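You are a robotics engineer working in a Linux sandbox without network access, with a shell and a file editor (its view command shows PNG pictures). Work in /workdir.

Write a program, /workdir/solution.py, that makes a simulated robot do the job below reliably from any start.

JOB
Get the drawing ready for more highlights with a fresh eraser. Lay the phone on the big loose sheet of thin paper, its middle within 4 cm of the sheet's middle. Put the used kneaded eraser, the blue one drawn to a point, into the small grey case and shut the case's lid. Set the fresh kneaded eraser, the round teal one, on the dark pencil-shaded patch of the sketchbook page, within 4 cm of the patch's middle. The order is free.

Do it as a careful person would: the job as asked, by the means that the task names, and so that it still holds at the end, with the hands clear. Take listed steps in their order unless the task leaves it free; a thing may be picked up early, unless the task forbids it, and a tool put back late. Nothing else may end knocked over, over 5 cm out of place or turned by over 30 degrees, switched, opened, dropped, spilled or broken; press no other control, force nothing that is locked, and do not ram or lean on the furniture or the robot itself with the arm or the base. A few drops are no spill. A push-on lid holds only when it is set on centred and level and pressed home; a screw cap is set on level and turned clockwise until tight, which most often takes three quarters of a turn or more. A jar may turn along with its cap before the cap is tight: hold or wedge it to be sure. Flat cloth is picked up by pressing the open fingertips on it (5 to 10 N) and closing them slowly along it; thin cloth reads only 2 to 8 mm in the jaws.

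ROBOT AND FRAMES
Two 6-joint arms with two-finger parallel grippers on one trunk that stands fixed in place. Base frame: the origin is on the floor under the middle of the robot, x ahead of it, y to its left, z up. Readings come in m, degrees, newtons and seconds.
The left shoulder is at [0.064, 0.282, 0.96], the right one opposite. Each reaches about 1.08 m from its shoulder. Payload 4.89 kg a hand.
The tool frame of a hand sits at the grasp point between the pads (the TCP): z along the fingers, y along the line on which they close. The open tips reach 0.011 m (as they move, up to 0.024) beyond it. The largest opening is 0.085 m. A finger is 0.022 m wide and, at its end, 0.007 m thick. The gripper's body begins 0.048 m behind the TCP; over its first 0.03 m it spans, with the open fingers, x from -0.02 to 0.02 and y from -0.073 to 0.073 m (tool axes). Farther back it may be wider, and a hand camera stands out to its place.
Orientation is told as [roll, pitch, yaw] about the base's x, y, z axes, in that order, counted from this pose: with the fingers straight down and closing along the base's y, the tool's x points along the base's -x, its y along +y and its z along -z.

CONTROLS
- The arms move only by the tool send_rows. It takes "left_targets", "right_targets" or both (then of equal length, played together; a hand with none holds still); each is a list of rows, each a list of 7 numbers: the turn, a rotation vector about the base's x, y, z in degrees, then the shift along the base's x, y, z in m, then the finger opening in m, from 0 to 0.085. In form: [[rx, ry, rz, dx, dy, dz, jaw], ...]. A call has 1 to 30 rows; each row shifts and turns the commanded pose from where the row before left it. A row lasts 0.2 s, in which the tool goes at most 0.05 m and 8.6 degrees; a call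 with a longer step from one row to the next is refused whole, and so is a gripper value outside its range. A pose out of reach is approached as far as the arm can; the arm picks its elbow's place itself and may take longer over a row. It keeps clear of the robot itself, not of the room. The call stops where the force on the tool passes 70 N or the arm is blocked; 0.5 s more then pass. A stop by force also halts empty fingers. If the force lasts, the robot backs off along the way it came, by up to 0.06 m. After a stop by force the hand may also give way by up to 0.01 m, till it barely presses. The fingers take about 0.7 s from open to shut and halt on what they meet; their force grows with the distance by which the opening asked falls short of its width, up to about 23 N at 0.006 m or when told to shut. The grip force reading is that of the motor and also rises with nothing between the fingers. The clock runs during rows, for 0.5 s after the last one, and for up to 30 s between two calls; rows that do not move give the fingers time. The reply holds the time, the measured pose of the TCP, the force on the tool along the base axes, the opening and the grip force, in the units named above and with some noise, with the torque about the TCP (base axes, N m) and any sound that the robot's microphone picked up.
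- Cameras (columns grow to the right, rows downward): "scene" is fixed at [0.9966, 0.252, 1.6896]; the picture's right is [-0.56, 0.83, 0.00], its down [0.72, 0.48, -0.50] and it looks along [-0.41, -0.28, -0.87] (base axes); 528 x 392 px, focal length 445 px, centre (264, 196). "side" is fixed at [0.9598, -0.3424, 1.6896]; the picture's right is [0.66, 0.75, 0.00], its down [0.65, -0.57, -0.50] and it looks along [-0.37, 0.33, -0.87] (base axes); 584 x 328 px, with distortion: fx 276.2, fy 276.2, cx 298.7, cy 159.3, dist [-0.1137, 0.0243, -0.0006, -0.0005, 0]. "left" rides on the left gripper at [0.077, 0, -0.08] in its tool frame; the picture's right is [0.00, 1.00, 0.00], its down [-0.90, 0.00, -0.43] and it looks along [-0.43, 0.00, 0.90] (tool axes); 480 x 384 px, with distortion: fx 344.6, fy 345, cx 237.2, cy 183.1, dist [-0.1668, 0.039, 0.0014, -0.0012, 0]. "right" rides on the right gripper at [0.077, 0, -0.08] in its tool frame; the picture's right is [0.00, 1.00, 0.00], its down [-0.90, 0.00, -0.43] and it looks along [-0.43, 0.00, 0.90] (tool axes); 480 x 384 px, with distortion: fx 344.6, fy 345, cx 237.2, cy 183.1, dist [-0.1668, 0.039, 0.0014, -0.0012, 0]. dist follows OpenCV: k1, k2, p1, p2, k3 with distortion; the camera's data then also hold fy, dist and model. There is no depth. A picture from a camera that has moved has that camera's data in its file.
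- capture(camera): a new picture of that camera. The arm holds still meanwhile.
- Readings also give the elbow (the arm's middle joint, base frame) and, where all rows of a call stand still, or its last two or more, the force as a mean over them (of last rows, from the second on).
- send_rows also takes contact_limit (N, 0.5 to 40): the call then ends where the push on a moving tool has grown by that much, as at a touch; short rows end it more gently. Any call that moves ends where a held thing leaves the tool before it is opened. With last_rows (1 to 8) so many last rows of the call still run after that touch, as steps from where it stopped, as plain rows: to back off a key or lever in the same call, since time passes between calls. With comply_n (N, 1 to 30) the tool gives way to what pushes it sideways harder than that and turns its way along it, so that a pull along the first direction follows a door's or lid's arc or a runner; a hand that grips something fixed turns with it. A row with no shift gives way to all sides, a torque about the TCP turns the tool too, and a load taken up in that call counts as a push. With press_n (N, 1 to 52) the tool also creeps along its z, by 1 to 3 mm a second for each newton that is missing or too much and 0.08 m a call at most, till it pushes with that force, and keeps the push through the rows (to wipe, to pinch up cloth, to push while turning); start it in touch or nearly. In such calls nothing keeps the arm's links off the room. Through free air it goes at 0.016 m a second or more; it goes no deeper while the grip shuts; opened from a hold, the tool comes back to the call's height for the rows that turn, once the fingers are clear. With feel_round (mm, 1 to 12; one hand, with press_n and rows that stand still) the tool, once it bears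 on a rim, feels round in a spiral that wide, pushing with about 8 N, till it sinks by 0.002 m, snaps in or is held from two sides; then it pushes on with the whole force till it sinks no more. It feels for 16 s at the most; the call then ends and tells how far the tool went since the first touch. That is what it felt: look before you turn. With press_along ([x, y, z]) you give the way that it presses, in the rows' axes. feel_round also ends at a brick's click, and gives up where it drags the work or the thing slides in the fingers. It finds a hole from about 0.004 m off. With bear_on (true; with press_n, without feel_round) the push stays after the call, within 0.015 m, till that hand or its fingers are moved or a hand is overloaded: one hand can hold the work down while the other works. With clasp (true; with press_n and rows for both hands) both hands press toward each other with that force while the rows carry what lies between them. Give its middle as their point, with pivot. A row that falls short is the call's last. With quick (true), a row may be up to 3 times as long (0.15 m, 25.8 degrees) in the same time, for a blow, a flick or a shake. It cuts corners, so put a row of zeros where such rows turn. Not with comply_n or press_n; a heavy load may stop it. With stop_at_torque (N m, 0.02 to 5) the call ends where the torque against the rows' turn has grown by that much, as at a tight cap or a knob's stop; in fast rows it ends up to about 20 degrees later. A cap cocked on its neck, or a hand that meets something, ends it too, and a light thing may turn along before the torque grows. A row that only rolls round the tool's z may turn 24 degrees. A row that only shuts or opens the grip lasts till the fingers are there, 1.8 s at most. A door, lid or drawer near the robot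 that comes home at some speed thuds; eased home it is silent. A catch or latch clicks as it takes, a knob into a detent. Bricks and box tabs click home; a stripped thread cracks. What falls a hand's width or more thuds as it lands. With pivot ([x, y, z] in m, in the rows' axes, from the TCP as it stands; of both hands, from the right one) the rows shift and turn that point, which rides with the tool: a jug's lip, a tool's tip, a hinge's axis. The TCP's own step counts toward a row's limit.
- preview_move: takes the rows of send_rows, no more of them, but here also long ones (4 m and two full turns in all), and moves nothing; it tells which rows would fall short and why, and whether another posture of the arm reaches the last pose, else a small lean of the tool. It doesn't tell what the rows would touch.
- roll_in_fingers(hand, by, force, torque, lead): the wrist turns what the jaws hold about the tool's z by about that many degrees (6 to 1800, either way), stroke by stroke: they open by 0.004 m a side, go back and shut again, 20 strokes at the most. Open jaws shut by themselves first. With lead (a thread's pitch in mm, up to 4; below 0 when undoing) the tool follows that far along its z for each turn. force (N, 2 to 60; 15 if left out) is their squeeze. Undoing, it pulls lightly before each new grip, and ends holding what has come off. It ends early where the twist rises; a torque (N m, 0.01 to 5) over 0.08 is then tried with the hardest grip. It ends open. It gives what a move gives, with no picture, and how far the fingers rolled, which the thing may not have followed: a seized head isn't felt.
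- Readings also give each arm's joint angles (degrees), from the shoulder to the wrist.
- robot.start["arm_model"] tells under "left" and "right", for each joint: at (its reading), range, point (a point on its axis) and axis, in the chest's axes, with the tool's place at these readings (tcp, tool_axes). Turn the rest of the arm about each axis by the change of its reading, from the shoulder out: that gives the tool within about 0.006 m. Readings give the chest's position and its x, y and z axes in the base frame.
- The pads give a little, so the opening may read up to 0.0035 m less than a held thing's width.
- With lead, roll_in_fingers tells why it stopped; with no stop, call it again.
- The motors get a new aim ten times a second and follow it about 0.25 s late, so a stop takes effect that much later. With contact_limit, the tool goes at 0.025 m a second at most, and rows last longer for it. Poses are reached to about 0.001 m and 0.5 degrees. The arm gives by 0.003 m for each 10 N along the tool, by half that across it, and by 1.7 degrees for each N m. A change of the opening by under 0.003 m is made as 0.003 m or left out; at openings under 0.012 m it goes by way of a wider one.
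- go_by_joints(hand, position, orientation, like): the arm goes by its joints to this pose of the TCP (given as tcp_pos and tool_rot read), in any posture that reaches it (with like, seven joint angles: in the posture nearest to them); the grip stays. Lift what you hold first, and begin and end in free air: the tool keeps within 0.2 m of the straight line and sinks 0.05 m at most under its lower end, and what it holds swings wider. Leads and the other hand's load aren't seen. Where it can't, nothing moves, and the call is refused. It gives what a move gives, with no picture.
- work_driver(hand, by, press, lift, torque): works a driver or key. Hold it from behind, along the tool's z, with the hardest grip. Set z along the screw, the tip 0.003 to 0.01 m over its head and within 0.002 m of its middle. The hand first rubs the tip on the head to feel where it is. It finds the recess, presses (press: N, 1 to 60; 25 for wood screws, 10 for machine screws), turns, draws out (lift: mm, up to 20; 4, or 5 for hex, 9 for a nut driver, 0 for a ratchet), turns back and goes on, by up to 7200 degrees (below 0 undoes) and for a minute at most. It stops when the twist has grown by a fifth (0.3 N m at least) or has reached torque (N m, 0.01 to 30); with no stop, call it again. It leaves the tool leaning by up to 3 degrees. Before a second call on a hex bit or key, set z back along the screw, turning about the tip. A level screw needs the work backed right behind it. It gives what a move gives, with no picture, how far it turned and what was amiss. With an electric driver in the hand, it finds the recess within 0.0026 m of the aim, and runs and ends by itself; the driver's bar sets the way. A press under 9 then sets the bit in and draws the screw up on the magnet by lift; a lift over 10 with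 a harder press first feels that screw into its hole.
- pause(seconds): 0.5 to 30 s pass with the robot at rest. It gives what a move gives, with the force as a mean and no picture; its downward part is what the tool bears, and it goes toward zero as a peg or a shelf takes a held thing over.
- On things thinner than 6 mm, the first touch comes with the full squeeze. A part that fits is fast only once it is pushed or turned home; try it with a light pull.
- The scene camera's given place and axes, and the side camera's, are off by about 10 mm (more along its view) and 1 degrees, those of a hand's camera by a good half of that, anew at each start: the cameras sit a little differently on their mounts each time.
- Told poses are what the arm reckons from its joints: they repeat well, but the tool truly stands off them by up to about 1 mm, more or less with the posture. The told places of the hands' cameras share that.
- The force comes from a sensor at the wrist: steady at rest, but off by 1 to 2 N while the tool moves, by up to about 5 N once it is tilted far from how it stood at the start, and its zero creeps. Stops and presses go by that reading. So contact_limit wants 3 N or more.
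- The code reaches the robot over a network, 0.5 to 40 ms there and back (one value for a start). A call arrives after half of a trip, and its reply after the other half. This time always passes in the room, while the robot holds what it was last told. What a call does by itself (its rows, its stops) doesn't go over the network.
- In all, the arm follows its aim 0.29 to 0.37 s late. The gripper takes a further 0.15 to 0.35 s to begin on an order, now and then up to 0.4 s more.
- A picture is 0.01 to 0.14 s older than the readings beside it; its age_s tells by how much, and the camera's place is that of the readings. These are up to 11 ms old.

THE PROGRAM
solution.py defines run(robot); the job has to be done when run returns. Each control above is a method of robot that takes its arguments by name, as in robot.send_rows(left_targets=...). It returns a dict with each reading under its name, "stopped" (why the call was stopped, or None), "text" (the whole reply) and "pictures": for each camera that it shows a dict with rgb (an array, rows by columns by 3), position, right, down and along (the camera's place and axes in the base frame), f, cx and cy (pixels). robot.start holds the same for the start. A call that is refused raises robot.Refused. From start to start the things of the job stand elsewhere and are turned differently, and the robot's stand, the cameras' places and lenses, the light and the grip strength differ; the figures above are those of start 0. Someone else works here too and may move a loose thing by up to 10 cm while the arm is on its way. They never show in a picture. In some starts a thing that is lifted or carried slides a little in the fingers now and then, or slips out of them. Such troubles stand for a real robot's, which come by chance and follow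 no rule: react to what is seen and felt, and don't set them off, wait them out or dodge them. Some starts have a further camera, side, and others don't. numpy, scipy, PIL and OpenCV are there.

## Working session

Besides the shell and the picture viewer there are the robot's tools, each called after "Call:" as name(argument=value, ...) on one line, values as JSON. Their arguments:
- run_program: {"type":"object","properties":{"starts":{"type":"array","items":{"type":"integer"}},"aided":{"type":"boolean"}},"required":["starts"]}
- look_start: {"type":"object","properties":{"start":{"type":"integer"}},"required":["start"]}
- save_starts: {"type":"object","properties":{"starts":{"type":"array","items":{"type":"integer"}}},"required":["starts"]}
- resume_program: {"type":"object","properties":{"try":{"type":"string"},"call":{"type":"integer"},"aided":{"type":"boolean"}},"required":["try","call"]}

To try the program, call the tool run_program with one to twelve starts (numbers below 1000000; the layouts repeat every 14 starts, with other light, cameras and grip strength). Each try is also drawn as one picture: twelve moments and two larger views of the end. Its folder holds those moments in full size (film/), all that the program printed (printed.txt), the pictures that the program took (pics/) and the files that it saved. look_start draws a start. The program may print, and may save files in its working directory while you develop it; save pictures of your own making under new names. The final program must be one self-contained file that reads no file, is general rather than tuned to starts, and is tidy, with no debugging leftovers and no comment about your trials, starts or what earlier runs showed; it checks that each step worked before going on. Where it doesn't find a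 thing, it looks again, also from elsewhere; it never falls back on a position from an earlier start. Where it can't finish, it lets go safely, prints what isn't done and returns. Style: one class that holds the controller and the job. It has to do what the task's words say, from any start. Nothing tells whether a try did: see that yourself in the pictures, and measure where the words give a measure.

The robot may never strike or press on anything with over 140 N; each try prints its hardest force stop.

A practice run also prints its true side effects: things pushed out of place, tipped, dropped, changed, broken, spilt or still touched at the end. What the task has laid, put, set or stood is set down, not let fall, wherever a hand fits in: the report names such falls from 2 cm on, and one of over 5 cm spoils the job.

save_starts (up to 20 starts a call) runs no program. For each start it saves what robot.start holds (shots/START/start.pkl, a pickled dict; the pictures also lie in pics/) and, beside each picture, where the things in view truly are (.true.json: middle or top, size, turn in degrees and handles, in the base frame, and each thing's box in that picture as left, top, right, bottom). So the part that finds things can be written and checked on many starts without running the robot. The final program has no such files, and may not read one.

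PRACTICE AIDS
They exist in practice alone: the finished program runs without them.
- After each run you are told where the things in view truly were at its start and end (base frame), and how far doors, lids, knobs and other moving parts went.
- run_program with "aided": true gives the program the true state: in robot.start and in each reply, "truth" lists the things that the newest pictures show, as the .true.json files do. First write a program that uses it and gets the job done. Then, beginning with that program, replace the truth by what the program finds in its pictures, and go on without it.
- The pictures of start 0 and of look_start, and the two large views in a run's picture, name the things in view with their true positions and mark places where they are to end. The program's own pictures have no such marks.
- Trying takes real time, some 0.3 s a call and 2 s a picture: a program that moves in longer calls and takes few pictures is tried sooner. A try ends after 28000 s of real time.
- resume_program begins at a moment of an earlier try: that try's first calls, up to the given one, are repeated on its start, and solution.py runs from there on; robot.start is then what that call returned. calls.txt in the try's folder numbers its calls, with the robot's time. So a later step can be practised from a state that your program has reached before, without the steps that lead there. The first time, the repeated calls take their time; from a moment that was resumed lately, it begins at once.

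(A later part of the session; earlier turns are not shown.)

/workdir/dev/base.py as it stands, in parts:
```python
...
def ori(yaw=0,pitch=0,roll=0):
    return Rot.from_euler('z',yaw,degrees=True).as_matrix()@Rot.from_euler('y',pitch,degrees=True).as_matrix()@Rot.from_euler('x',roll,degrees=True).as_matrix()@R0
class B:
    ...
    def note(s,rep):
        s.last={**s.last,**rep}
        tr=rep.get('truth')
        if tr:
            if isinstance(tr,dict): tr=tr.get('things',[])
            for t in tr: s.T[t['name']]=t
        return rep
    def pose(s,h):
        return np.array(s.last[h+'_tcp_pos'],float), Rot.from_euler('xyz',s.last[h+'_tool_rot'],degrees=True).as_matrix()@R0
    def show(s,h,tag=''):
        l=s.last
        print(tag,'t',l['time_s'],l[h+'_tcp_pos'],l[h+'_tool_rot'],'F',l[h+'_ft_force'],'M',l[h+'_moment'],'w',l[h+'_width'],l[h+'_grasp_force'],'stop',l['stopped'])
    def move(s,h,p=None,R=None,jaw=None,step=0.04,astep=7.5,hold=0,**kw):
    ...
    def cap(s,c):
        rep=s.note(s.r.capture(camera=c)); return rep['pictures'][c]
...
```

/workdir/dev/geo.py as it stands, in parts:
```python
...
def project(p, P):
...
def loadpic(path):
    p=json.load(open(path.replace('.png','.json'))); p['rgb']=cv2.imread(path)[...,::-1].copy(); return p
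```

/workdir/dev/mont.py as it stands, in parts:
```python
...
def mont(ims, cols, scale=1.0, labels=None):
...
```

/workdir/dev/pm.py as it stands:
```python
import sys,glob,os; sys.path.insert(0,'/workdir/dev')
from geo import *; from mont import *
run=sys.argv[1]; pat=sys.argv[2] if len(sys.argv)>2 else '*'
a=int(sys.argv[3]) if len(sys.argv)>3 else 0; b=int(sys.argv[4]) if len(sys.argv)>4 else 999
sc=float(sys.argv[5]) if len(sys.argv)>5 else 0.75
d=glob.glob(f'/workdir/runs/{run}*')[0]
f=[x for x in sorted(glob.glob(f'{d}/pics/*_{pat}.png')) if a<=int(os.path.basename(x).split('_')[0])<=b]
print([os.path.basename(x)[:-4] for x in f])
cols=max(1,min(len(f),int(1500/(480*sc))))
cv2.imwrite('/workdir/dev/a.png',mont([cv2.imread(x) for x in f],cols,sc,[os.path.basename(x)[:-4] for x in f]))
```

Call:
run_program(starts=[19], aided=true)

```text
start 19: the program ran to its end; ended at 116 s after 83 calls; force stops 0; side effects: none; picture: runs/008_start19/film.png
truly, at the start (base frame, m): mobile phone middle [0.649, -0.084, 0.771], turned -91.0 degrees; sketchbook middle [0.764, -0.101, 0.763], turned -91.0 degrees; pointed kneaded eraser middle [0.645, -0.216, 0.772]; eraser case middle [0.363, 0.15, 0.773], turned -10.0 degrees; eraser case lid middle [0.37, 0.191, 0.812], turned to 120.0 degrees (shut 0.0, open 120.0); round kneaded eraser middle [0.846, 0.178, 0.769]; headphones power key middle [0.652, 0.211, 0.831], slid to -0.0 (shut 0.0, open 0.001); keyed ear cup middle [0.672, 0.22, 0.8], turned to 0.0 degrees (shut 0.0, open 95.0); plain ear cup middle [0.58, 0.199, 0.801], turned to 0.0 degrees (shut 0.0, open 95.0); folding headphones middle [0.618, 0.212, 0.784], turned -90.0 degrees; phone volume key middle [0.688, -0.124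, 0.771], slid to -0.0 (shut 0.0, open 0.001); white eraser chip middle [0.616, 0.152, 0.762], turned -90.0 degrees; thin paper sheet middle [0.76, -0.045, 0.765], its own corners [[0.555, 0.108, 0.764], [0.535, -0.168, 0.765], [0.972, -0.199, 0.765], [0.964, 0.08, 0.765]], 100% lying open; clear wrapper middle [0.852, 0.183, 0.761], its own corners [[0.836, 0.202, 0.76], [0.827, 0.164, 0.76], [0.869, 0.165, 0.761], [0.874, 0.206, 0.762]], 100% lying open; plain wooden pencil middle [0.889, 0.124, 0.763], turned 175.0 degrees; wooden tool tray middle [0.85, 0.53, 0.769], turned -90.0 degrees
truly, at the end (base frame, m): mobile phone middle [0.648, -0.081, 0.771], turned -90.0 degrees; sketchbook middle [0.764, -0.101, 0.763], turned -91.0 degrees; pointed kneaded eraser middle [0.645, -0.216, 0.772]; eraser case middle [0.38, 0.159, 0.773], turned -12.0 degrees; eraser case lid middle [0.388, 0.2, 0.812], turned to 120.0 degrees (shut 0.0, open 120.0); round kneaded eraser middle [0.681, -0.148, 0.775]; phone volume key middle [0.688, -0.12, 0.771], slid to -0.0 (shut 0.0, open 0.001); phone power key middle [0.66, -0.12, 0.771], slid to -0.0 (shut 0.0, open 0.001); thin paper sheet middle [0.76, -0.042, 0.765], its own corners [[0.553, 0.11, 0.764], [0.536, -0.167, 0.765], [0.973, -0.194, 0.765], [0.962, 0.085, 0.764]], 100% lying open; plain wooden pencil middle [0.889, 0.124, 0.763], turned 175.0 degrees; plain ear cup middle [0.58, 0.199, 0.801], turned to 0.0 degrees (shut 0.0, open 95.0); keyed ear cup middle [0.672, 0.22, 0.8], turned to 0.0 degrees (shut 0.0, open 95.0); clear wrapper middle [0.852, 0.183, 0.761], its own corners [[0.836, 0.202, 0.761], [0.827, 0.164, 0.761], [0.869, 0.165, 0.761], [0.874, 0.206, 0.762]], 100% lying open; folding headphones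 middle [0.618, 0.212, 0.784], turned -90.0 degrees; yellow pencil middle [1.048, 0.08, 0.764], turned -18.0 degrees; dark green pencil middle [1.035, 0.101, 0.764], turned -12.0 degrees
truly, parts that move: eraser case lid turns from 0 (shut) to 120 (open) degrees: 120 at the start, 119.9 to 120 on the way, 120 at the end; headphones power key slides from 0 (shut) to 1 (open) mm: -0 at the start, -0 to -0 on the way, -0 at the end; keyed ear cup turns from 0 (shut) to 95 (open) degrees: 0 at the start, 0 to 0 on the way, 0 at the end; plain ear cup turns from 0 (shut) to 95 (open) degrees: 0 at the start, 0 to 0 on the way, 0 at the end; phone volume key slides from 0 (shut) to 1 (open) mm: -0 at the start, -0 to -0 on the way, -0 at the end; phone power key slides from 0 (shut) to 1 (open) mm: -0 at the start, -0 to -0 on the way, -0 at the end
ize': [0.062, 0.052, 0.026], 'yaw': -12.0, 'tilt': 0, 'foot_top_z': [0.76, 0.786]}, {'name': 'eraser case lid', 'centre': [0.388, 0.2, 0.812], 'handles': [[0.391, 0.214, 0.836]], 'moves': 'turns', 'axis': [-0.98, 0.21, 0.0], 'pivot': [0.385, 0.186, 0.787], 'now': 120.0, 'shut_open': [0.0, 120.0]}, {'name': 'round kneaded eraser', 'centre': [0.681, -0.148, 0.775], 'corners': [[0.695, -0.141, 0.769], [0.67, -0.138, 0.773], [0.666, -0.155, 0.776], [0.691, -0.157, 0.778]], 'top_z': 0.785}, {'name': 'phone volume key', 'centre': [0.688, -0.12, 0.771], 'handles': [[0.688, -0.122, 0.771]], 'moves': 'slides', 'axis': [0.0, 1.0, 0.0], 'now': -0.0, 'shut_open': [0.0, 0.001]}, {'name': 'phone power key', 'centre': [0.66, -0.12, 0.771], 'handles': [[0.66, -0.122, 0.771]], 'moves': 'slides', 'axis': [0.0, 1.0, 0.0], 'now': -0.0, 'shut_open': [0.0, 0.001]}, {'name': 'thin paper sheet', 'centre': [0.76, -0.042, 0.765], 'corners': [[0.962, 0.085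, 0.764], [0.553, 0.11, 0.764], [0.536, -0.167, 0.765], [0.973, -0.194, 0.765]], 'top_z': 0.765, 'own_corners': [[0.553, 0.11, 0.764], [0.536, -0.167, 0.765], [0.973, -0.194, 0.765], [0.962, 0.085, 0.764]], 'lies_open': 1.0}, {'name': 'plain wooden pencil', 'centre': [0.889, 0.124, 0.763], 'size': [0.131, 0.007, 0.006], 'yaw': 175.0, 'tilt': 0, 'foot_top_z': [0.76, 0.766]}, {'name': 'plain ear cup', 'centre': [0.58, 0.199, 0.801], 'handles': [[0.606, 0.193, 0.829]], 'moves': 'turns', 'axis': [0.0, 0.0, -1.0], 'pivot': [0.558, 0.134, 0.807], 'now': 0.0, 'shut_open': [0.0, 95.0]}, {'name': 'keyed ear cup', 'centre': [0.672, 0.22, 0.8], 'handles': [[0.658, 0.211, 0.834]], 'moves': 'turns', 'axis': [0.0, 0.0, 1.0], 'pivot': [0.713, 0.172, 0.807], 'now': 0.0, 'shut_open': [0.0, 95.0]}, {'name': 'clear wrapper', 'centre': [0.852, 0.183, 0.761], 'corners': [[0.874, 0.206, 0.762], [0.836, 0.202, 0.761], [0.827, 0.164, 0.761], [0.854, 0.148, 0.76]], 'top_z': 0.762, 'own_corners': [[0.836, 0.202, 0.761], [0.827, 0.164, 0.761], [0.869, 0.165, 0.761], [0.874, 0.206, 0.762]], 'lies_open': 1.0}, {'name': 'folding headphones', 'centre': [0.618, 0.212, 0.784], 'size': [0.172, 0.204, 0.047], 'yaw': -90.0, 'tilt': 0, 'foot_top_z': [0.76, 0.807]}, {'name': 'yellow pencil', 'centre': [1.048, 0.08, 0.764], 'size': [0.16, 0.008, 0.007], 'yaw': -18.0, 'tilt': 0, 'foot_top_z': [0.76, 0.767]}, {'name': 'dark green pencil', 'centre': [1.035, 0.101, 0.764], 'size': [0.15, 0.008, 0.007], 'yaw': -12.0, 'tilt': 0, 'foot_top_z': [0.76, 0.767]}], 'pictures': {}}
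```

```bash
cd /workdir; cut -c1-230 runs/008_start19/printed.txt; python3 dev/pm.py 008 left 1 999
```

```text
0 0.006 tipdepth 0.0046 w 0.0456 [0.5, 0.6, 1.4] [0.363, 0.151, 0.774] 2 120.0
0 0.011 tipdepth 0.0081 w 0.0436 [-0.6, -0.5, 3.0] [0.364, 0.156, 0.774] 2 120.0
0 0.015 tipdepth 0.0131 w 0.0448 [-0.3, -0.2, 2.3] [0.365, 0.163, 0.773] 0 120.0
0 0.018 tipdepth 0.0151 w 0.0452 [-1.2, 0.6, 3.8] [0.366, 0.167, 0.773] 1 120.0
0 0.021 tipdepth 0.0183 w 0.0444 [-0.3, 0.4, 3.4] [0.367, 0.168, 0.773] 0 120.0
90 0.006 tipdepth 0.0028 w 0.0555 [-0.2, -0.1, 0.0] [0.366, 0.165, 0.775] 0 120.0
90 0.011 tipdepth 0.0066 w 0.0548 [-0.7, 0.4, 3.0] [0.369, 0.164, 0.773] 0 120.0
90 0.015 tipdepth 0.0024 w 0.0552 [-0.7, 0.4, 1.8] [0.376, 0.161, 0.773] 0 120.0
90 0.018 tipdepth 0.0204 w 0.054 [0.0, 0.3, 0.5] [0.376, 0.161, 0.773] 1 120.0
90 0.021 tipdepth 0.0195 w 0.0545 [-0.3, 0.3, 3.0] [0.381, 0.159, 0.773] 0 120.0
grip 0.036 t 92.9 [0.8458, 0.1786, 0.7882] [-0.3, -0.2, 0.0] F [0.3, -0.2, 0.4] M [0.03, 0.04, 0.02] w 0.0364 0.1 stop None
[0.846, 0.178, 0.769] 0.779
grip 0.032 t 94.5 [0.8458, 0.1786, 0.7882] [-0.3, -0.2, 0.0] F [0.2, -0.3, 0.4] M [0.04, 0.01, 0.02] w 0.0324 0.0 stop None
[0.846, 0.178, 0.769] 0.779
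grip 0.029 t 96.0 [0.8458, 0.1786, 0.7882] [-0.3, -0.2, 0.0] F [0.4, -0.3, 0.5] M [0.05, 0.04, 0.02] w 0.0291 0.1 stop None
[0.846, 0.178, 0.769] 0.779
grip 0.026 t 97.5 [0.8458, 0.1786, 0.7883] [-0.3, -0.2, 0.0] F [0.5, -0.5, 0.5] M [0.05, 0.05, 0.02] w 0.0264 1.0 stop None
[0.846, 0.179, 0.769] 0.779
grip 0.023 t 99.4 [0.8458, 0.1786, 0.7885] [-0.3, -0.2, 0.0] F [0.4, -0.1, 0.9] M [0.02, 0.05, 0.02] w 0.0232 2.7 stop None
[0.846, 0.179, 0.769] 0.779
grip 0.020 t 101.1 [0.8457, 0.1786, 0.7888] [-0.3, -0.2, 0.0] F [0.2, -0.2, 1.6] M [0.03, 0.04, 0.01] w 0.02 3.8 stop None
[0.846, 0.178, 0.77] 0.78
 t 103.4 [0.846, 0.1782, 0.8296] [-0.3, -0.2, 0.0] F [0.1, -0.2, -0.4] M [0.05, 0.01, 0.01] w 0.0196 2.8 stop None
{'name': 'round kneaded eraser', 'centre': [0.847, 0.178, 0.81], 'corners': [[0.858, 0.169, 0.813], [0.861, 0.186, 0.805], [0.836, 0.188, 0.809], [0.832, 0.171, 0.811]], 'top_z': 0.821} [0.852, 0.183, 0.761]
 t 108.6 [0.68, -0.1504, 0.8294] [-0.1, 0.1, 0.0] F [-0.1, -0.3, 0.6] M [0.03, -0.01, 0.01] w 0.0196 1.8 stop None
 t 112.1 [0.6801, -0.1502, 0.7939] [-0.2, 0.2, 0.0] F [-0.4, 0.0, 1.3] M [0.02, -0.05, 0.0] w 0.0196 2.6 stop stopped in row 14 (left hand): the force on the tool changed by as much as was asked; the commanded pose now lies on the
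{'name': 'round kneaded eraser', 'centre': [0.681, -0.15, 0.775], 'corners': [[0.692, -0.16, 0.778], [0.695, -0.143, 0.769], [0.669, -0.141, 0.773], [0.666, -0.158, 0.776]], 'top_z': 0.785}
{'name': 'round kneaded eraser', 'centre': [0.681, -0.148, 0.775], 'corners': [[0.695, -0.141, 0.769], [0.67, -0.138, 0.773], [0.666, -0.155, 0.776], [0.691, -0.157, 0.778]], 'top_z': 0.785}
{'stopped': None, 'text': 'left hand would fall short: row 1 (row 1: joint 3 at its end (1 is at the shoulder); short by 0.076 m and 0.0 degrees; no clear posture reaches the last pose from here)', 'left hand would fall short': 'r
['017_left', '047_left', '066_left', '069_left', '071_left', '073_left', '075_left', '078_left', '080_left', '082_left', '086_left', '089_left', '092_left']
```

View /workdir/dev/a.png

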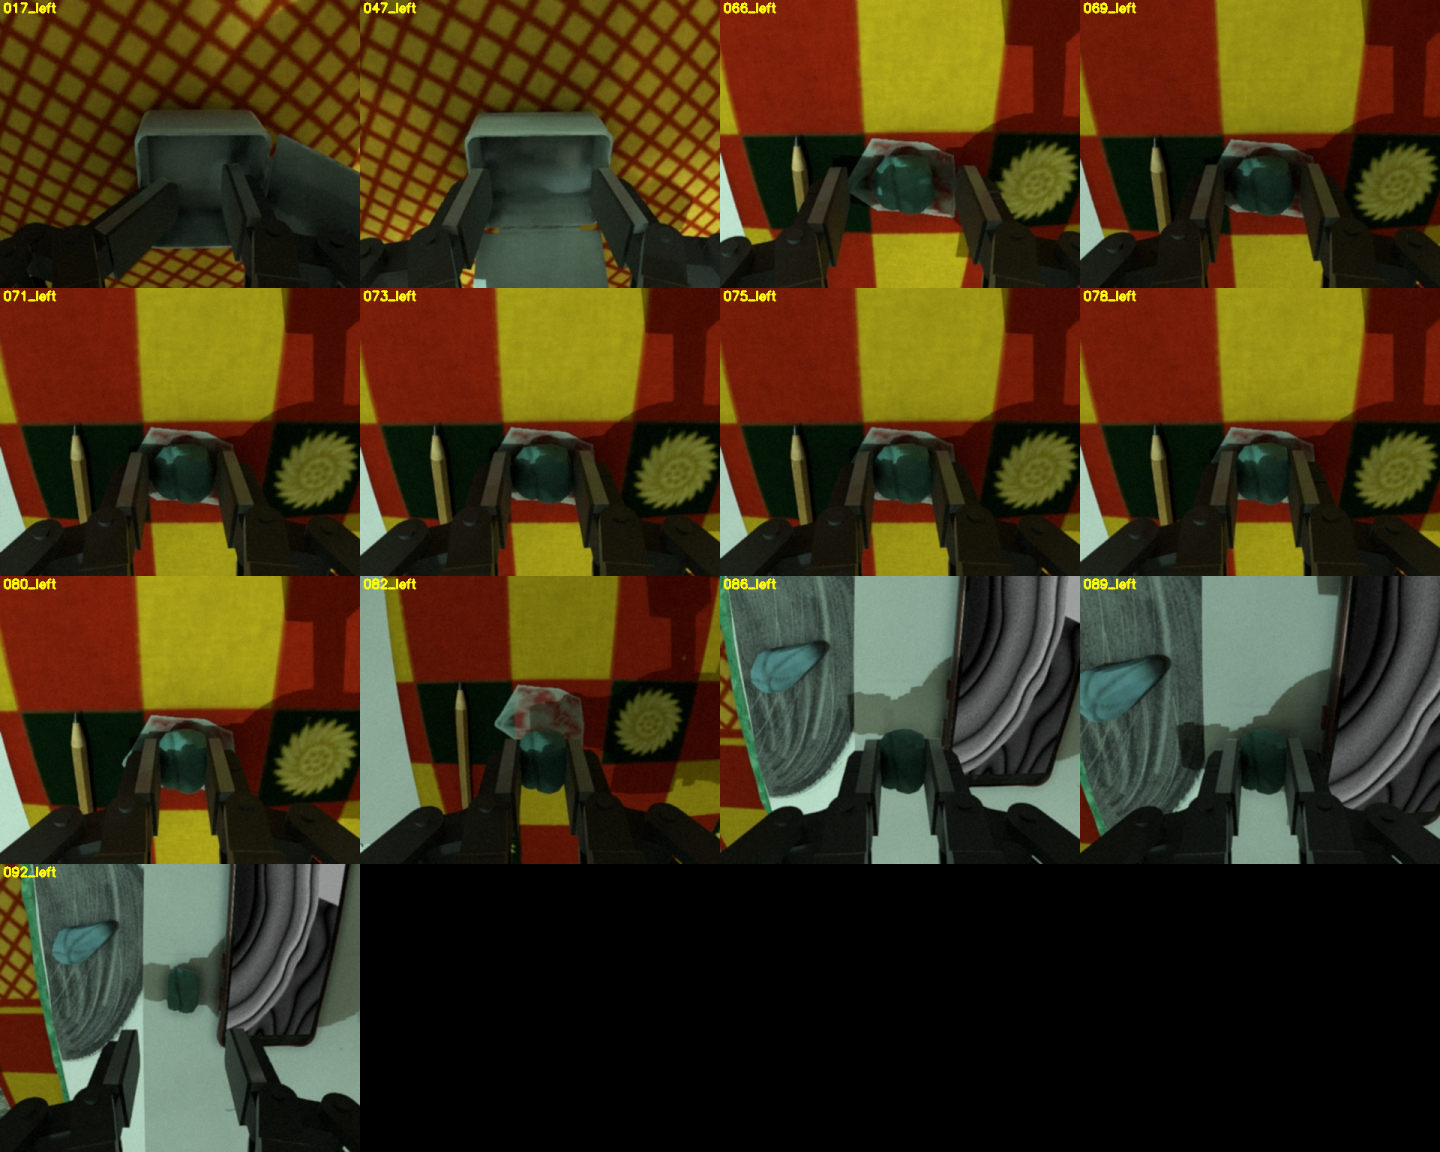

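```bash
cd /workdir; cat dev/base.py > solution.py; cat >> solution.py <<'E'
def ext(w):
    return 0.011+0.0575*(np.sqrt(1-(0.643-(0.085-w)/0.115)**2)-0.766)
def run(robot):
    b=B(robot); h='left'
    z=np.array([0,0,1.])
    def case():
        b.cap('scene'); c=np.array(b.T['eraser case']['centre']); cy=b.T['eraser case']['yaw']; c[2]=0
        a=np.array([np.cos(np.radians(cy)),np.sin(np.radians(cy)),0]); return c,cy,a,np.array([-a[1],a[0],0])
    c,cy,a,n=case()
    b.move(h,c+0.90*z,ori(cy),jaw=0.016,hold=2)
    for depth in (0.010,0.015,0.018,0.0215):
        for name in ('+n','-n','+a'):
            if name=='+a' and depth not in (0.018,): continue
            d={'+n':n,'-n':-n,'+a':a}[name]
            b.move(h,c+(0.786-depth+0.0245)*z,ori(cy),step=0.01)
            b.move(h,c+(0.786-depth+0.0245)*z+d*(0.024 if name=='+a' else 0.012),ori(cy),step=0.003)
            c,cy,a,n=case(); p,_=b.pose(h)
            print(depth,name,'free',round(float((p-c)@d),4),'z',p[2],'w',b.last['left_width'],b.T['eraser case']['centre'],cy,b.T['eraser case']['tilt'])
    b.move(h,c+0.90*z,ori(cy))
    b.move(h,[0.55,0.0,0.90],ori(90),jaw=0.020)
    R=Rot.from_euler('z',90,degrees=True).as_matrix()@ori(0,-64.5)
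    cam=np.array([0.55,-0.26,0.93])
    b.move('right',[0.55,-0.35,1.0],ori(90))
    b.move('right',cam-R@np.array([0.077,0,-0.08]),R,hold=2); b.show('right'); b.cap('right'); b.show('left')
E
```

```text
(no output)
```

Call:
run_program(starts=[33], aided=true)

```text
start 33: the program ran to its end; ended at 38 s after 34 calls; force stops 0; side effects: none; picture: runs/009_start33/film.png
truly, at the start (base frame, m): mobile phone middle [0.649, -0.084, 0.771], turned -91.0 degrees; sketchbook middle [0.764, -0.101, 0.763], turned -91.0 degrees; pointed kneaded eraser middle [0.645, -0.216, 0.772]; eraser case middle [0.363, 0.15, 0.773], turned -10.0 degrees; eraser case lid middle [0.37, 0.191, 0.812], turned to 120.0 degrees (shut 0.0, open 120.0); round kneaded eraser middle [0.846, 0.178, 0.769]; phone volume key middle [0.688, -0.124, 0.771], slid to -0.0 (shut 0.0, open 0.001); headphones power key middle [0.652, 0.211, 0.831], slid to -0.0 (shut 0.0, open 0.001); plain ear cup middle [0.58, 0.199, 0.801], turned to 0.0 degrees (shut 0.0, open 95.0); keyed ear cup middle [0.672, 0.22, 0.8], turned to 0.0 degrees (shut 0.0, open 95.0); folding headphones middle [0.618, 0.212, 0.784], turned -90.0 degrees; thin paper sheet middle [0.76, -0.045, 0.765], its own corners [[0.555, 0.108, 0.764], [0.535, -0.168, 0.765], [0.972, -0.199, 0.765], [0.964, 0.08, 0.765]], 100% lying open; white eraser chip middle [0.616, 0.152, 0.762], turned -90.0 degrees; clear wrapper middle [0.852, 0.183, 0.761], its own corners [[0.836, 0.202, 0.76], [0.827, 0.164, 0.76], [0.869, 0.165, 0.761], [0.874, 0.206, 0.762]], 100% lying open
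truly, at the end (base frame, m): mobile phone middle [0.649, -0.084, 0.771], turned -91.0 degrees; sketchbook middle [0.764, -0.101, 0.763], turned -91.0 degrees; pointed kneaded eraser middle [0.645, -0.216, 0.772]; eraser case middle [0.371, 0.144, 0.773], turned -10.0 degrees; eraser case lid middle [0.378, 0.185, 0.812], turned to 120.0 degrees (shut 0.0, open 120.0); round kneaded eraser middle [0.846, 0.178, 0.769]; white eraser chip middle [0.616, 0.152, 0.762], turned -90.0 degrees; plain ear cup middle [0.58, 0.199, 0.801], turned to 0.0 degrees (shut 0.0, open 95.0); headphones power key middle [0.652, 0.211, 0.831], slid to -0.0 (shut 0.0, open 0.001); thin paper sheet middle [0.76, -0.045, 0.765], its own corners [[0.555, 0.108, 0.764], [0.535, -0.168, 0.765], [0.972, -0.199, 0.765], [0.964, 0.08, 0.765]], 100% lying open; folding headphones middle [0.618, 0.212, 0.784], turned -90.0 degrees; keyed ear cup middle [0.672, 0.22, 0.8], turned to 0.0 degrees (shut 0.0, open 95.0); clear wrapper middle [0.852, 0.183, 0.761], its own corners [[0.836, 0.202, 0.76], [0.827, 0.164, 0.76], [0.869, 0.165, 0.761], [0.874, 0.206, 0.762]], 100% lying open; plain wooden pencil middle [0.889, 0.124, 0.763], turned 175.0 degrees
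truly, parts that move: eraser case lid turns from 0 (shut) to 120 (open) degrees: 120 at the start, 120 to 120 on the way, 120 at the end; phone volume key slides from 0 (shut) to 1 (open) mm: -0 at the start, -0 to -0 on the way, -0 at the end; headphones power key slides from 0 (shut) to 1 (open) mm: -0 at the start, -0 to -0 on the way, -0 at the end; plain ear cup turns from 0 (shut) to 95 (open) degrees: 0 at the start, 0 to 0 on the way, 0 at the end; keyed ear cup turns from 0 (shut) to 95 (open) degrees: 0 at the start, 0 to 0 on the way, 0 at the end
0.01 +n free 0.0062 z 0.8005 w 0.016 [0.364, 0.155, 0.78] -10.0 17
0.01 -n free 0.0031 z 0.8004 w 0.016 [0.363, 0.146, 0.773] -11.0 0
0.015 +n free 0.0027 z 0.7955 w 0.016 [0.365, 0.155, 0.773] -10.0 0
0.015 -n free 0.0029 z 0.7955 w 0.016 [0.364, 0.146, 0.773] -11.0 0
0.018 +n free 0.0034 z 0.7927 w 0.016 [0.366, 0.154, 0.773] -10.0 0
0.018 -n free 0.0029 z 0.7926 w 0.016 [0.365, 0.145, 0.773] -11.0 0
0.018 +a free 0.0186 z 0.7926 w 0.016 [0.37, 0.144, 0.773] -11.0 0
0.0215 +n free 0.0028 z 0.7891 w 0.016 [0.372, 0.153, 0.774] -10.0 2
0.0215 -n free 0.0027 z 0.7885 w 0.016 [0.371, 0.144, 0.773] -10.0 0
 t 38.0 [0.5494, -0.1544, 0.965] [-0.6, -64.6, 90.3] F [-2.9, -3.7, -1.9] M [0.53, -0.13, -0.23] w 0.085 0.1 stop None
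 t 38.0 [0.5495, -0.0006, 0.8998] [-0.2, 0.2, 89.9] F [-0.6, 0.5, -0.3] M [-0.07, -0.04, -0.02] w 0.0199 0.1 stop None
```

Call:
save_starts(starts=[14,15,16,17,18,19,20,21,22,23,24,25,26,27,28,29,30,31,32,33])

```text
shots/14: start.pkl, pics/000_scene.true.json, pics/000_right.true.json, pics/000_left.true.json, pics/000_side.true.json
shots/15: start.pkl, pics/000_scene.true.json, pics/000_right.true.json, pics/000_left.true.json, pics/000_side.true.json
shots/16: start.pkl, pics/000_scene.true.json, pics/000_right.true.json, pics/000_left.true.json, pics/000_side.true.json
shots/17: start.pkl, pics/000_scene.true.json, pics/000_right.true.json, pics/000_left.true.json, pics/000_side.true.json
shots/18: start.pkl, pics/000_scene.true.json, pics/000_right.true.json, pics/000_left.true.json, pics/000_side.true.json
shots/19: start.pkl, pics/000_scene.true.json, pics/000_right.true.json, pics/000_left.true.json, pics/000_side.true.json
shots/20: start.pkl, pics/000_scene.true.json, pics/000_right.true.json, pics/000_left.true.json, pics/000_side.true.json
shots/21: start.pkl, pics/000_scene.true.json, pics/000_right.true.json, pics/000_left.true.json, pics/000_side.true.json
shots/22: start.pkl, pics/000_scene.true.json, pics/000_right.true.json, pics/000_left.true.json, pics/000_side.true.json
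shots/23: start.pkl, pics/000_scene.true.json, pics/000_right.true.json, pics/000_left.true.json, pics/000_side.true.json
shots/24: start.pkl, pics/000_scene.true.json, pics/000_right.true.json, pics/000_left.true.json, pics/000_side.true.json
shots/25: start.pkl, pics/000_scene.true.json, pics/000_right.true.json, pics/000_left.true.json, pics/000_side.true.json
shots/26: start.pkl, pics/000_scene.true.json, pics/000_right.true.json, pics/000_left.true.json, pics/000_side.true.json
shots/27: start.pkl, pics/000_scene.true.json, pics/000_right.true.json, pics/000_left.true.json, pics/000_side.true.json
shots/28: start.pkl, pics/000_scene.true.json, pics/000_right.true.json, pics/000_left.true.json, pics/000_side.true.json
shots/29: start.pkl, pics/000_scene.true.json, pics/000_right.true.json, pics/000_left.true.json, pics/000_side.true.json
shots/30: start.pkl, pics/000_scene.true.json, pics/000_right.true.json, pics/000_left.true.json, pics/000_side.true.json
shots/31: start.pkl, pics/000_scene.true.json, pics/000_right.true.json, pics/000_left.true.json, pics/000_side.true.json
shots/32: start.pkl, pics/000_scene.true.json, pics/000_right.true.json, pics/000_left.true.json, pics/000_side.true.json
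shots/33: start.pkl, pics/000_scene.true.json, pics/000_right.true.json, pics/000_left.true.json, pics/000_side.true.json
```

```bash
cd /workdir; python3 -c "
import sys,glob; sys.path.insert(0,'dev')
from geo import *; from mont import *
f=sorted(glob.glob('runs/009_start33/pics/*_right.png'))[-1]
p=loadpic(f)
ys=np.arange(-0.09,0.09,0.00025); zs=np.arange(0.99,0.86,-0.00025)
Z,Y=np.meshgrid(zs,ys,indexing='ij')
uv=project(p,np.stack([0.5495+Y,np.full_like(Y,-0.0006-0.011),Z],-1)).astype(np.float32)
o=cv2.remap(p['rgb'],uv[...,0],uv[...,1],cv2.INTER_CUBIC)[...,::-1]
o=(255*(o/255.)**0.55).astype(np.uint8).copy()
for k in range(0,18): cv2.line(o,(k*40,0),(k*40,520),(0,0,255) if k==9 else (255,100,0),1)
for k in range(0,13): cv2.line(o,(0,k*40),(720,k*40),(255,100,0),1)
cv2.imwrite('dev/z.png',o)
ims=[];L=[]
for s in range(14,34):
    ims.append(cv2.imread(f'shots/{s}/pics/000_right.png')); L.append(s)
cv2.imwrite('dev/a.png',mont(ims,5,0.6,L))
"
```

```text
(no output)
```

View /workdir/dev/z.png

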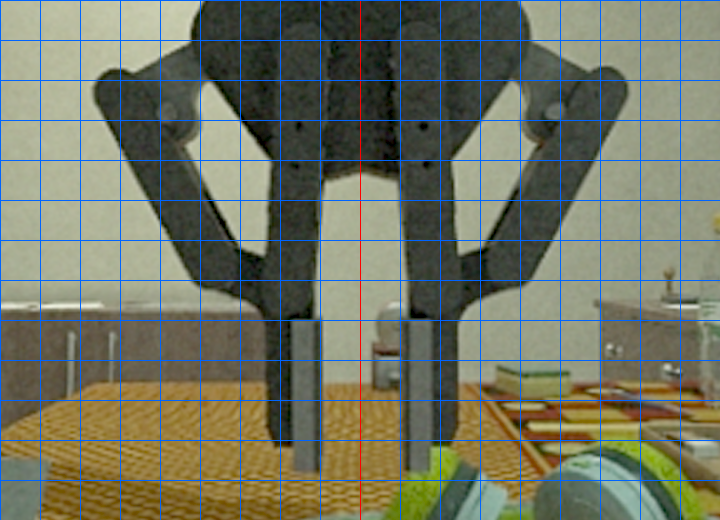

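View /workdir/dev/a.png

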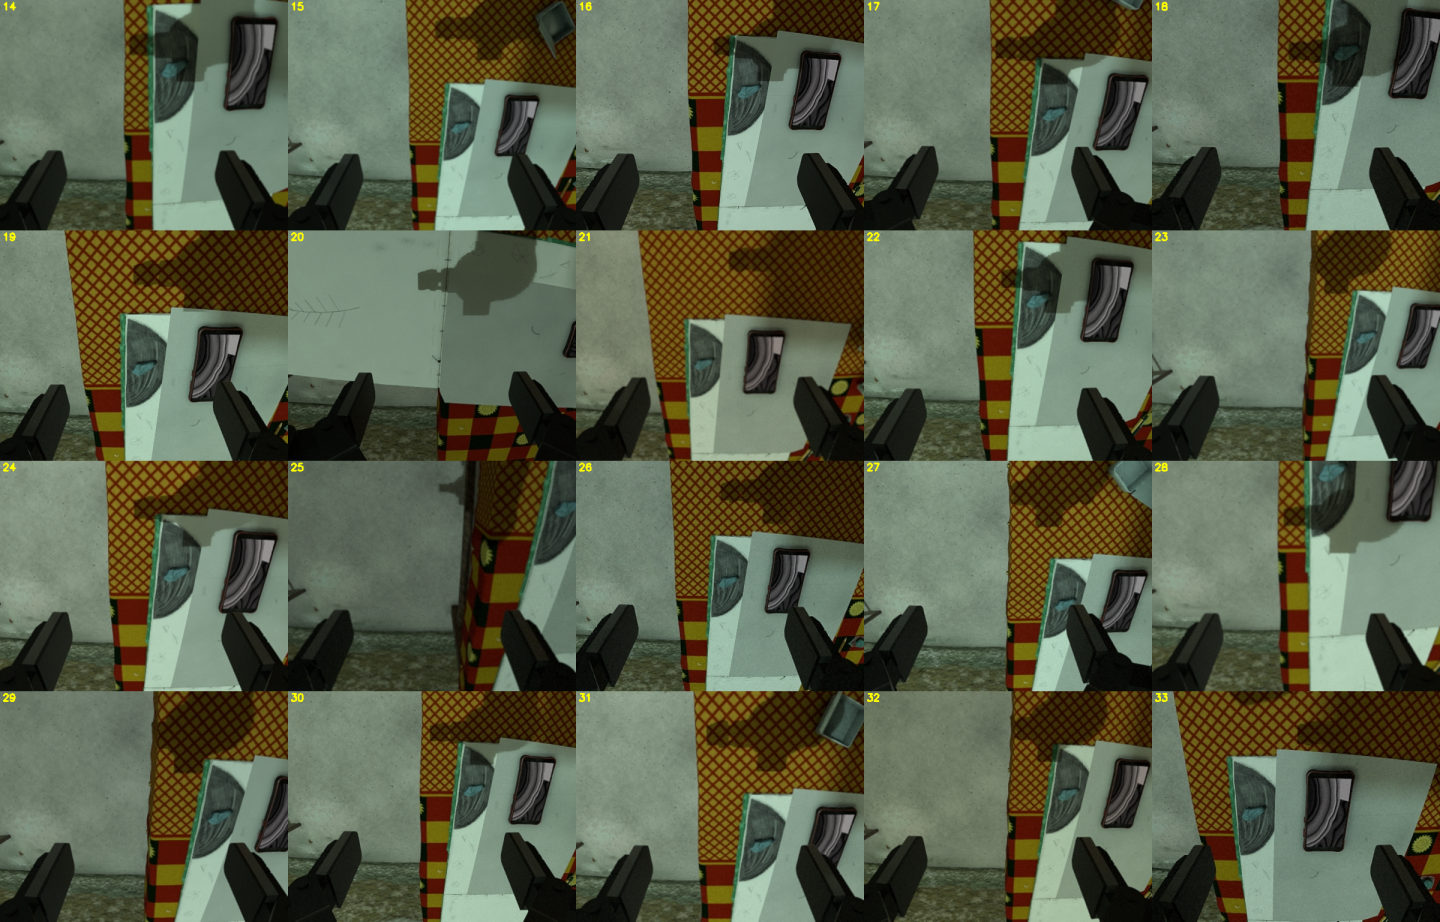

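```bash
cd /workdir; cat dev/base.py > solution.py; cat >> solution.py <<'E'
import json
def aim(target,dist,yaw,pitch):
    R=ori(yaw,pitch); cam=np.array(target)-R@np.array([-0.43,0,0.903])*dist
    return cam-R@np.array([0.077,0,-0.08]),R
def both(b,goals):
    n=1;D={}
    for h,(p,R) in goals.items():
        p0,Ra=b.pose(h); rv=Rot.from_matrix(R@Ra.T).as_rotvec(degrees=True); d=p-p0; D[h]=(rv,d)
        n=int(max(n,np.ceil(np.linalg.norm(d)/0.04),np.ceil(np.linalg.norm(rv)/7.5)))
    rep=b.note(b.r.send_rows(**{h+'_targets':[[*map(float,rv/n),*map(float,d/n),b.jaw[h]]]*n+[[0,0,0,0,0,0,b.jaw[h]]]*2 for h,(rv,d) in D.items()}))
    if rep['stopped']: print(rep['stopped'])
    for h,(p,R) in goals.items():
        e=np.linalg.norm(b.pose(h)[0]-p)
        if e>0.003: print('short',h,p,e)
def run(robot):
    b=B(robot); V=[]
    def shot(h,tag):
        p=dict(b.cap(h)); p['hand']=h; p['tag']=tag; p['tcp']=b.pose(h); p['w']=b.last[h+'_width']; V.append(p)
    S={'right':[0.42,-0.10,0.76],'left':[0.42,0.42,0.76]}
    for yaw,pitch,dist in ((0,10,0.32),(15,10,0.32),(55,-8,0.30),(95,18,0.30),(-30,20,0.28),(-75,0,0.30)):
        both(b,{'right':aim(S['right'],dist,yaw+20,pitch),'left':aim(S['left'],dist,-yaw,pitch)})
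        shot('right','cal'); shot('left','cal')
    both(b,{'right':aim([0.42,-0.15,0.76],0.45,0,20),'left':aim([0.42,0.27,0.76],0.45,0,20)}); shot('right','survey'); shot('left','survey')
    both(b,{'right':aim([0.76,-0.15,0.76],0.48,0,5),'left':aim([0.78,0.25,0.76],0.48,0,5)}); shot('right','survey'); shot('left','survey')
    b.cap('scene')
    re=np.array(b.T['round kneaded eraser']['centre']); ph=np.array(b.T['mobile phone']['centre']); py=b.T['mobile phone']['yaw']+90
    py=(py+180)%360-180
    pe=np.array(b.T['pointed kneaded eraser']['centre']); ca=np.array(b.T['eraser case']['centre']); cy=b.T['eraser case']['yaw']
    both(b,{'left':aim(re,0.20,0,10)}); shot('left','round')
    both(b,{'left':(re*[1,1,0]+[0,0,0.83],ori(0))}); shot('left','round')
    both(b,{'left':(np.array([0.45,0.55,1.05]),ori(0))})
    sh=np.array(b.T['sketchbook']['centre'])
    both(b,{'right':aim(sh,0.45,py+40,10)}); shot('right','sheet')
    both(b,{'right':aim(ph,0.24,py,20)}); shot('right','phone')
    both(b,{'right':(ph*[1,1,0]+[0,0,0.83],ori(py))}); shot('right','phone')
    for k in range(3):
        p=ph*[1,1,0]+[0,0,0.83]; b.move('right',p,ori(py)); print(np.round((b.pose('right')[0]-p)*1000,1),b.last['right_tool_rot'],end='; ')
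    print()
    ey=py-73 if py>-45 else py+107
    both(b,{'right':aim(pe,0.20,ey,20)}); shot('right','pointed')
    both(b,{'right':(pe*[1,1,0]+[0,0,0.83],ori(ey))}); shot('right','pointed')
    both(b,{'right':aim(ca,0.26,20,10)}); shot('right','case')
    opts=[(cy+o+130)%360-130 for o in (50,-50,130,-130)]; gy=min(opts,key=lambda y:abs(y-35))
    both(b,{'right':aim(ca,0.22,gy+45,10)}); shot('right','case')
    both(b,{'right':(ca*[1,1,0]+[0,0,0.88],ori(gy))}); shot('right','case')
    b.jaw['right']=0.018
    both(b,{'right':(ca*[1,1,0]+[0,0,0.88],ori(gy))})
    both(b,{'right':(ca*[1,1,0]+[0,0,0.822],ori(gy))}); shot('right','case')
    pickle.dump((V,b.T),open('views.pkl','wb'))
E
```

```text
(no output)
```

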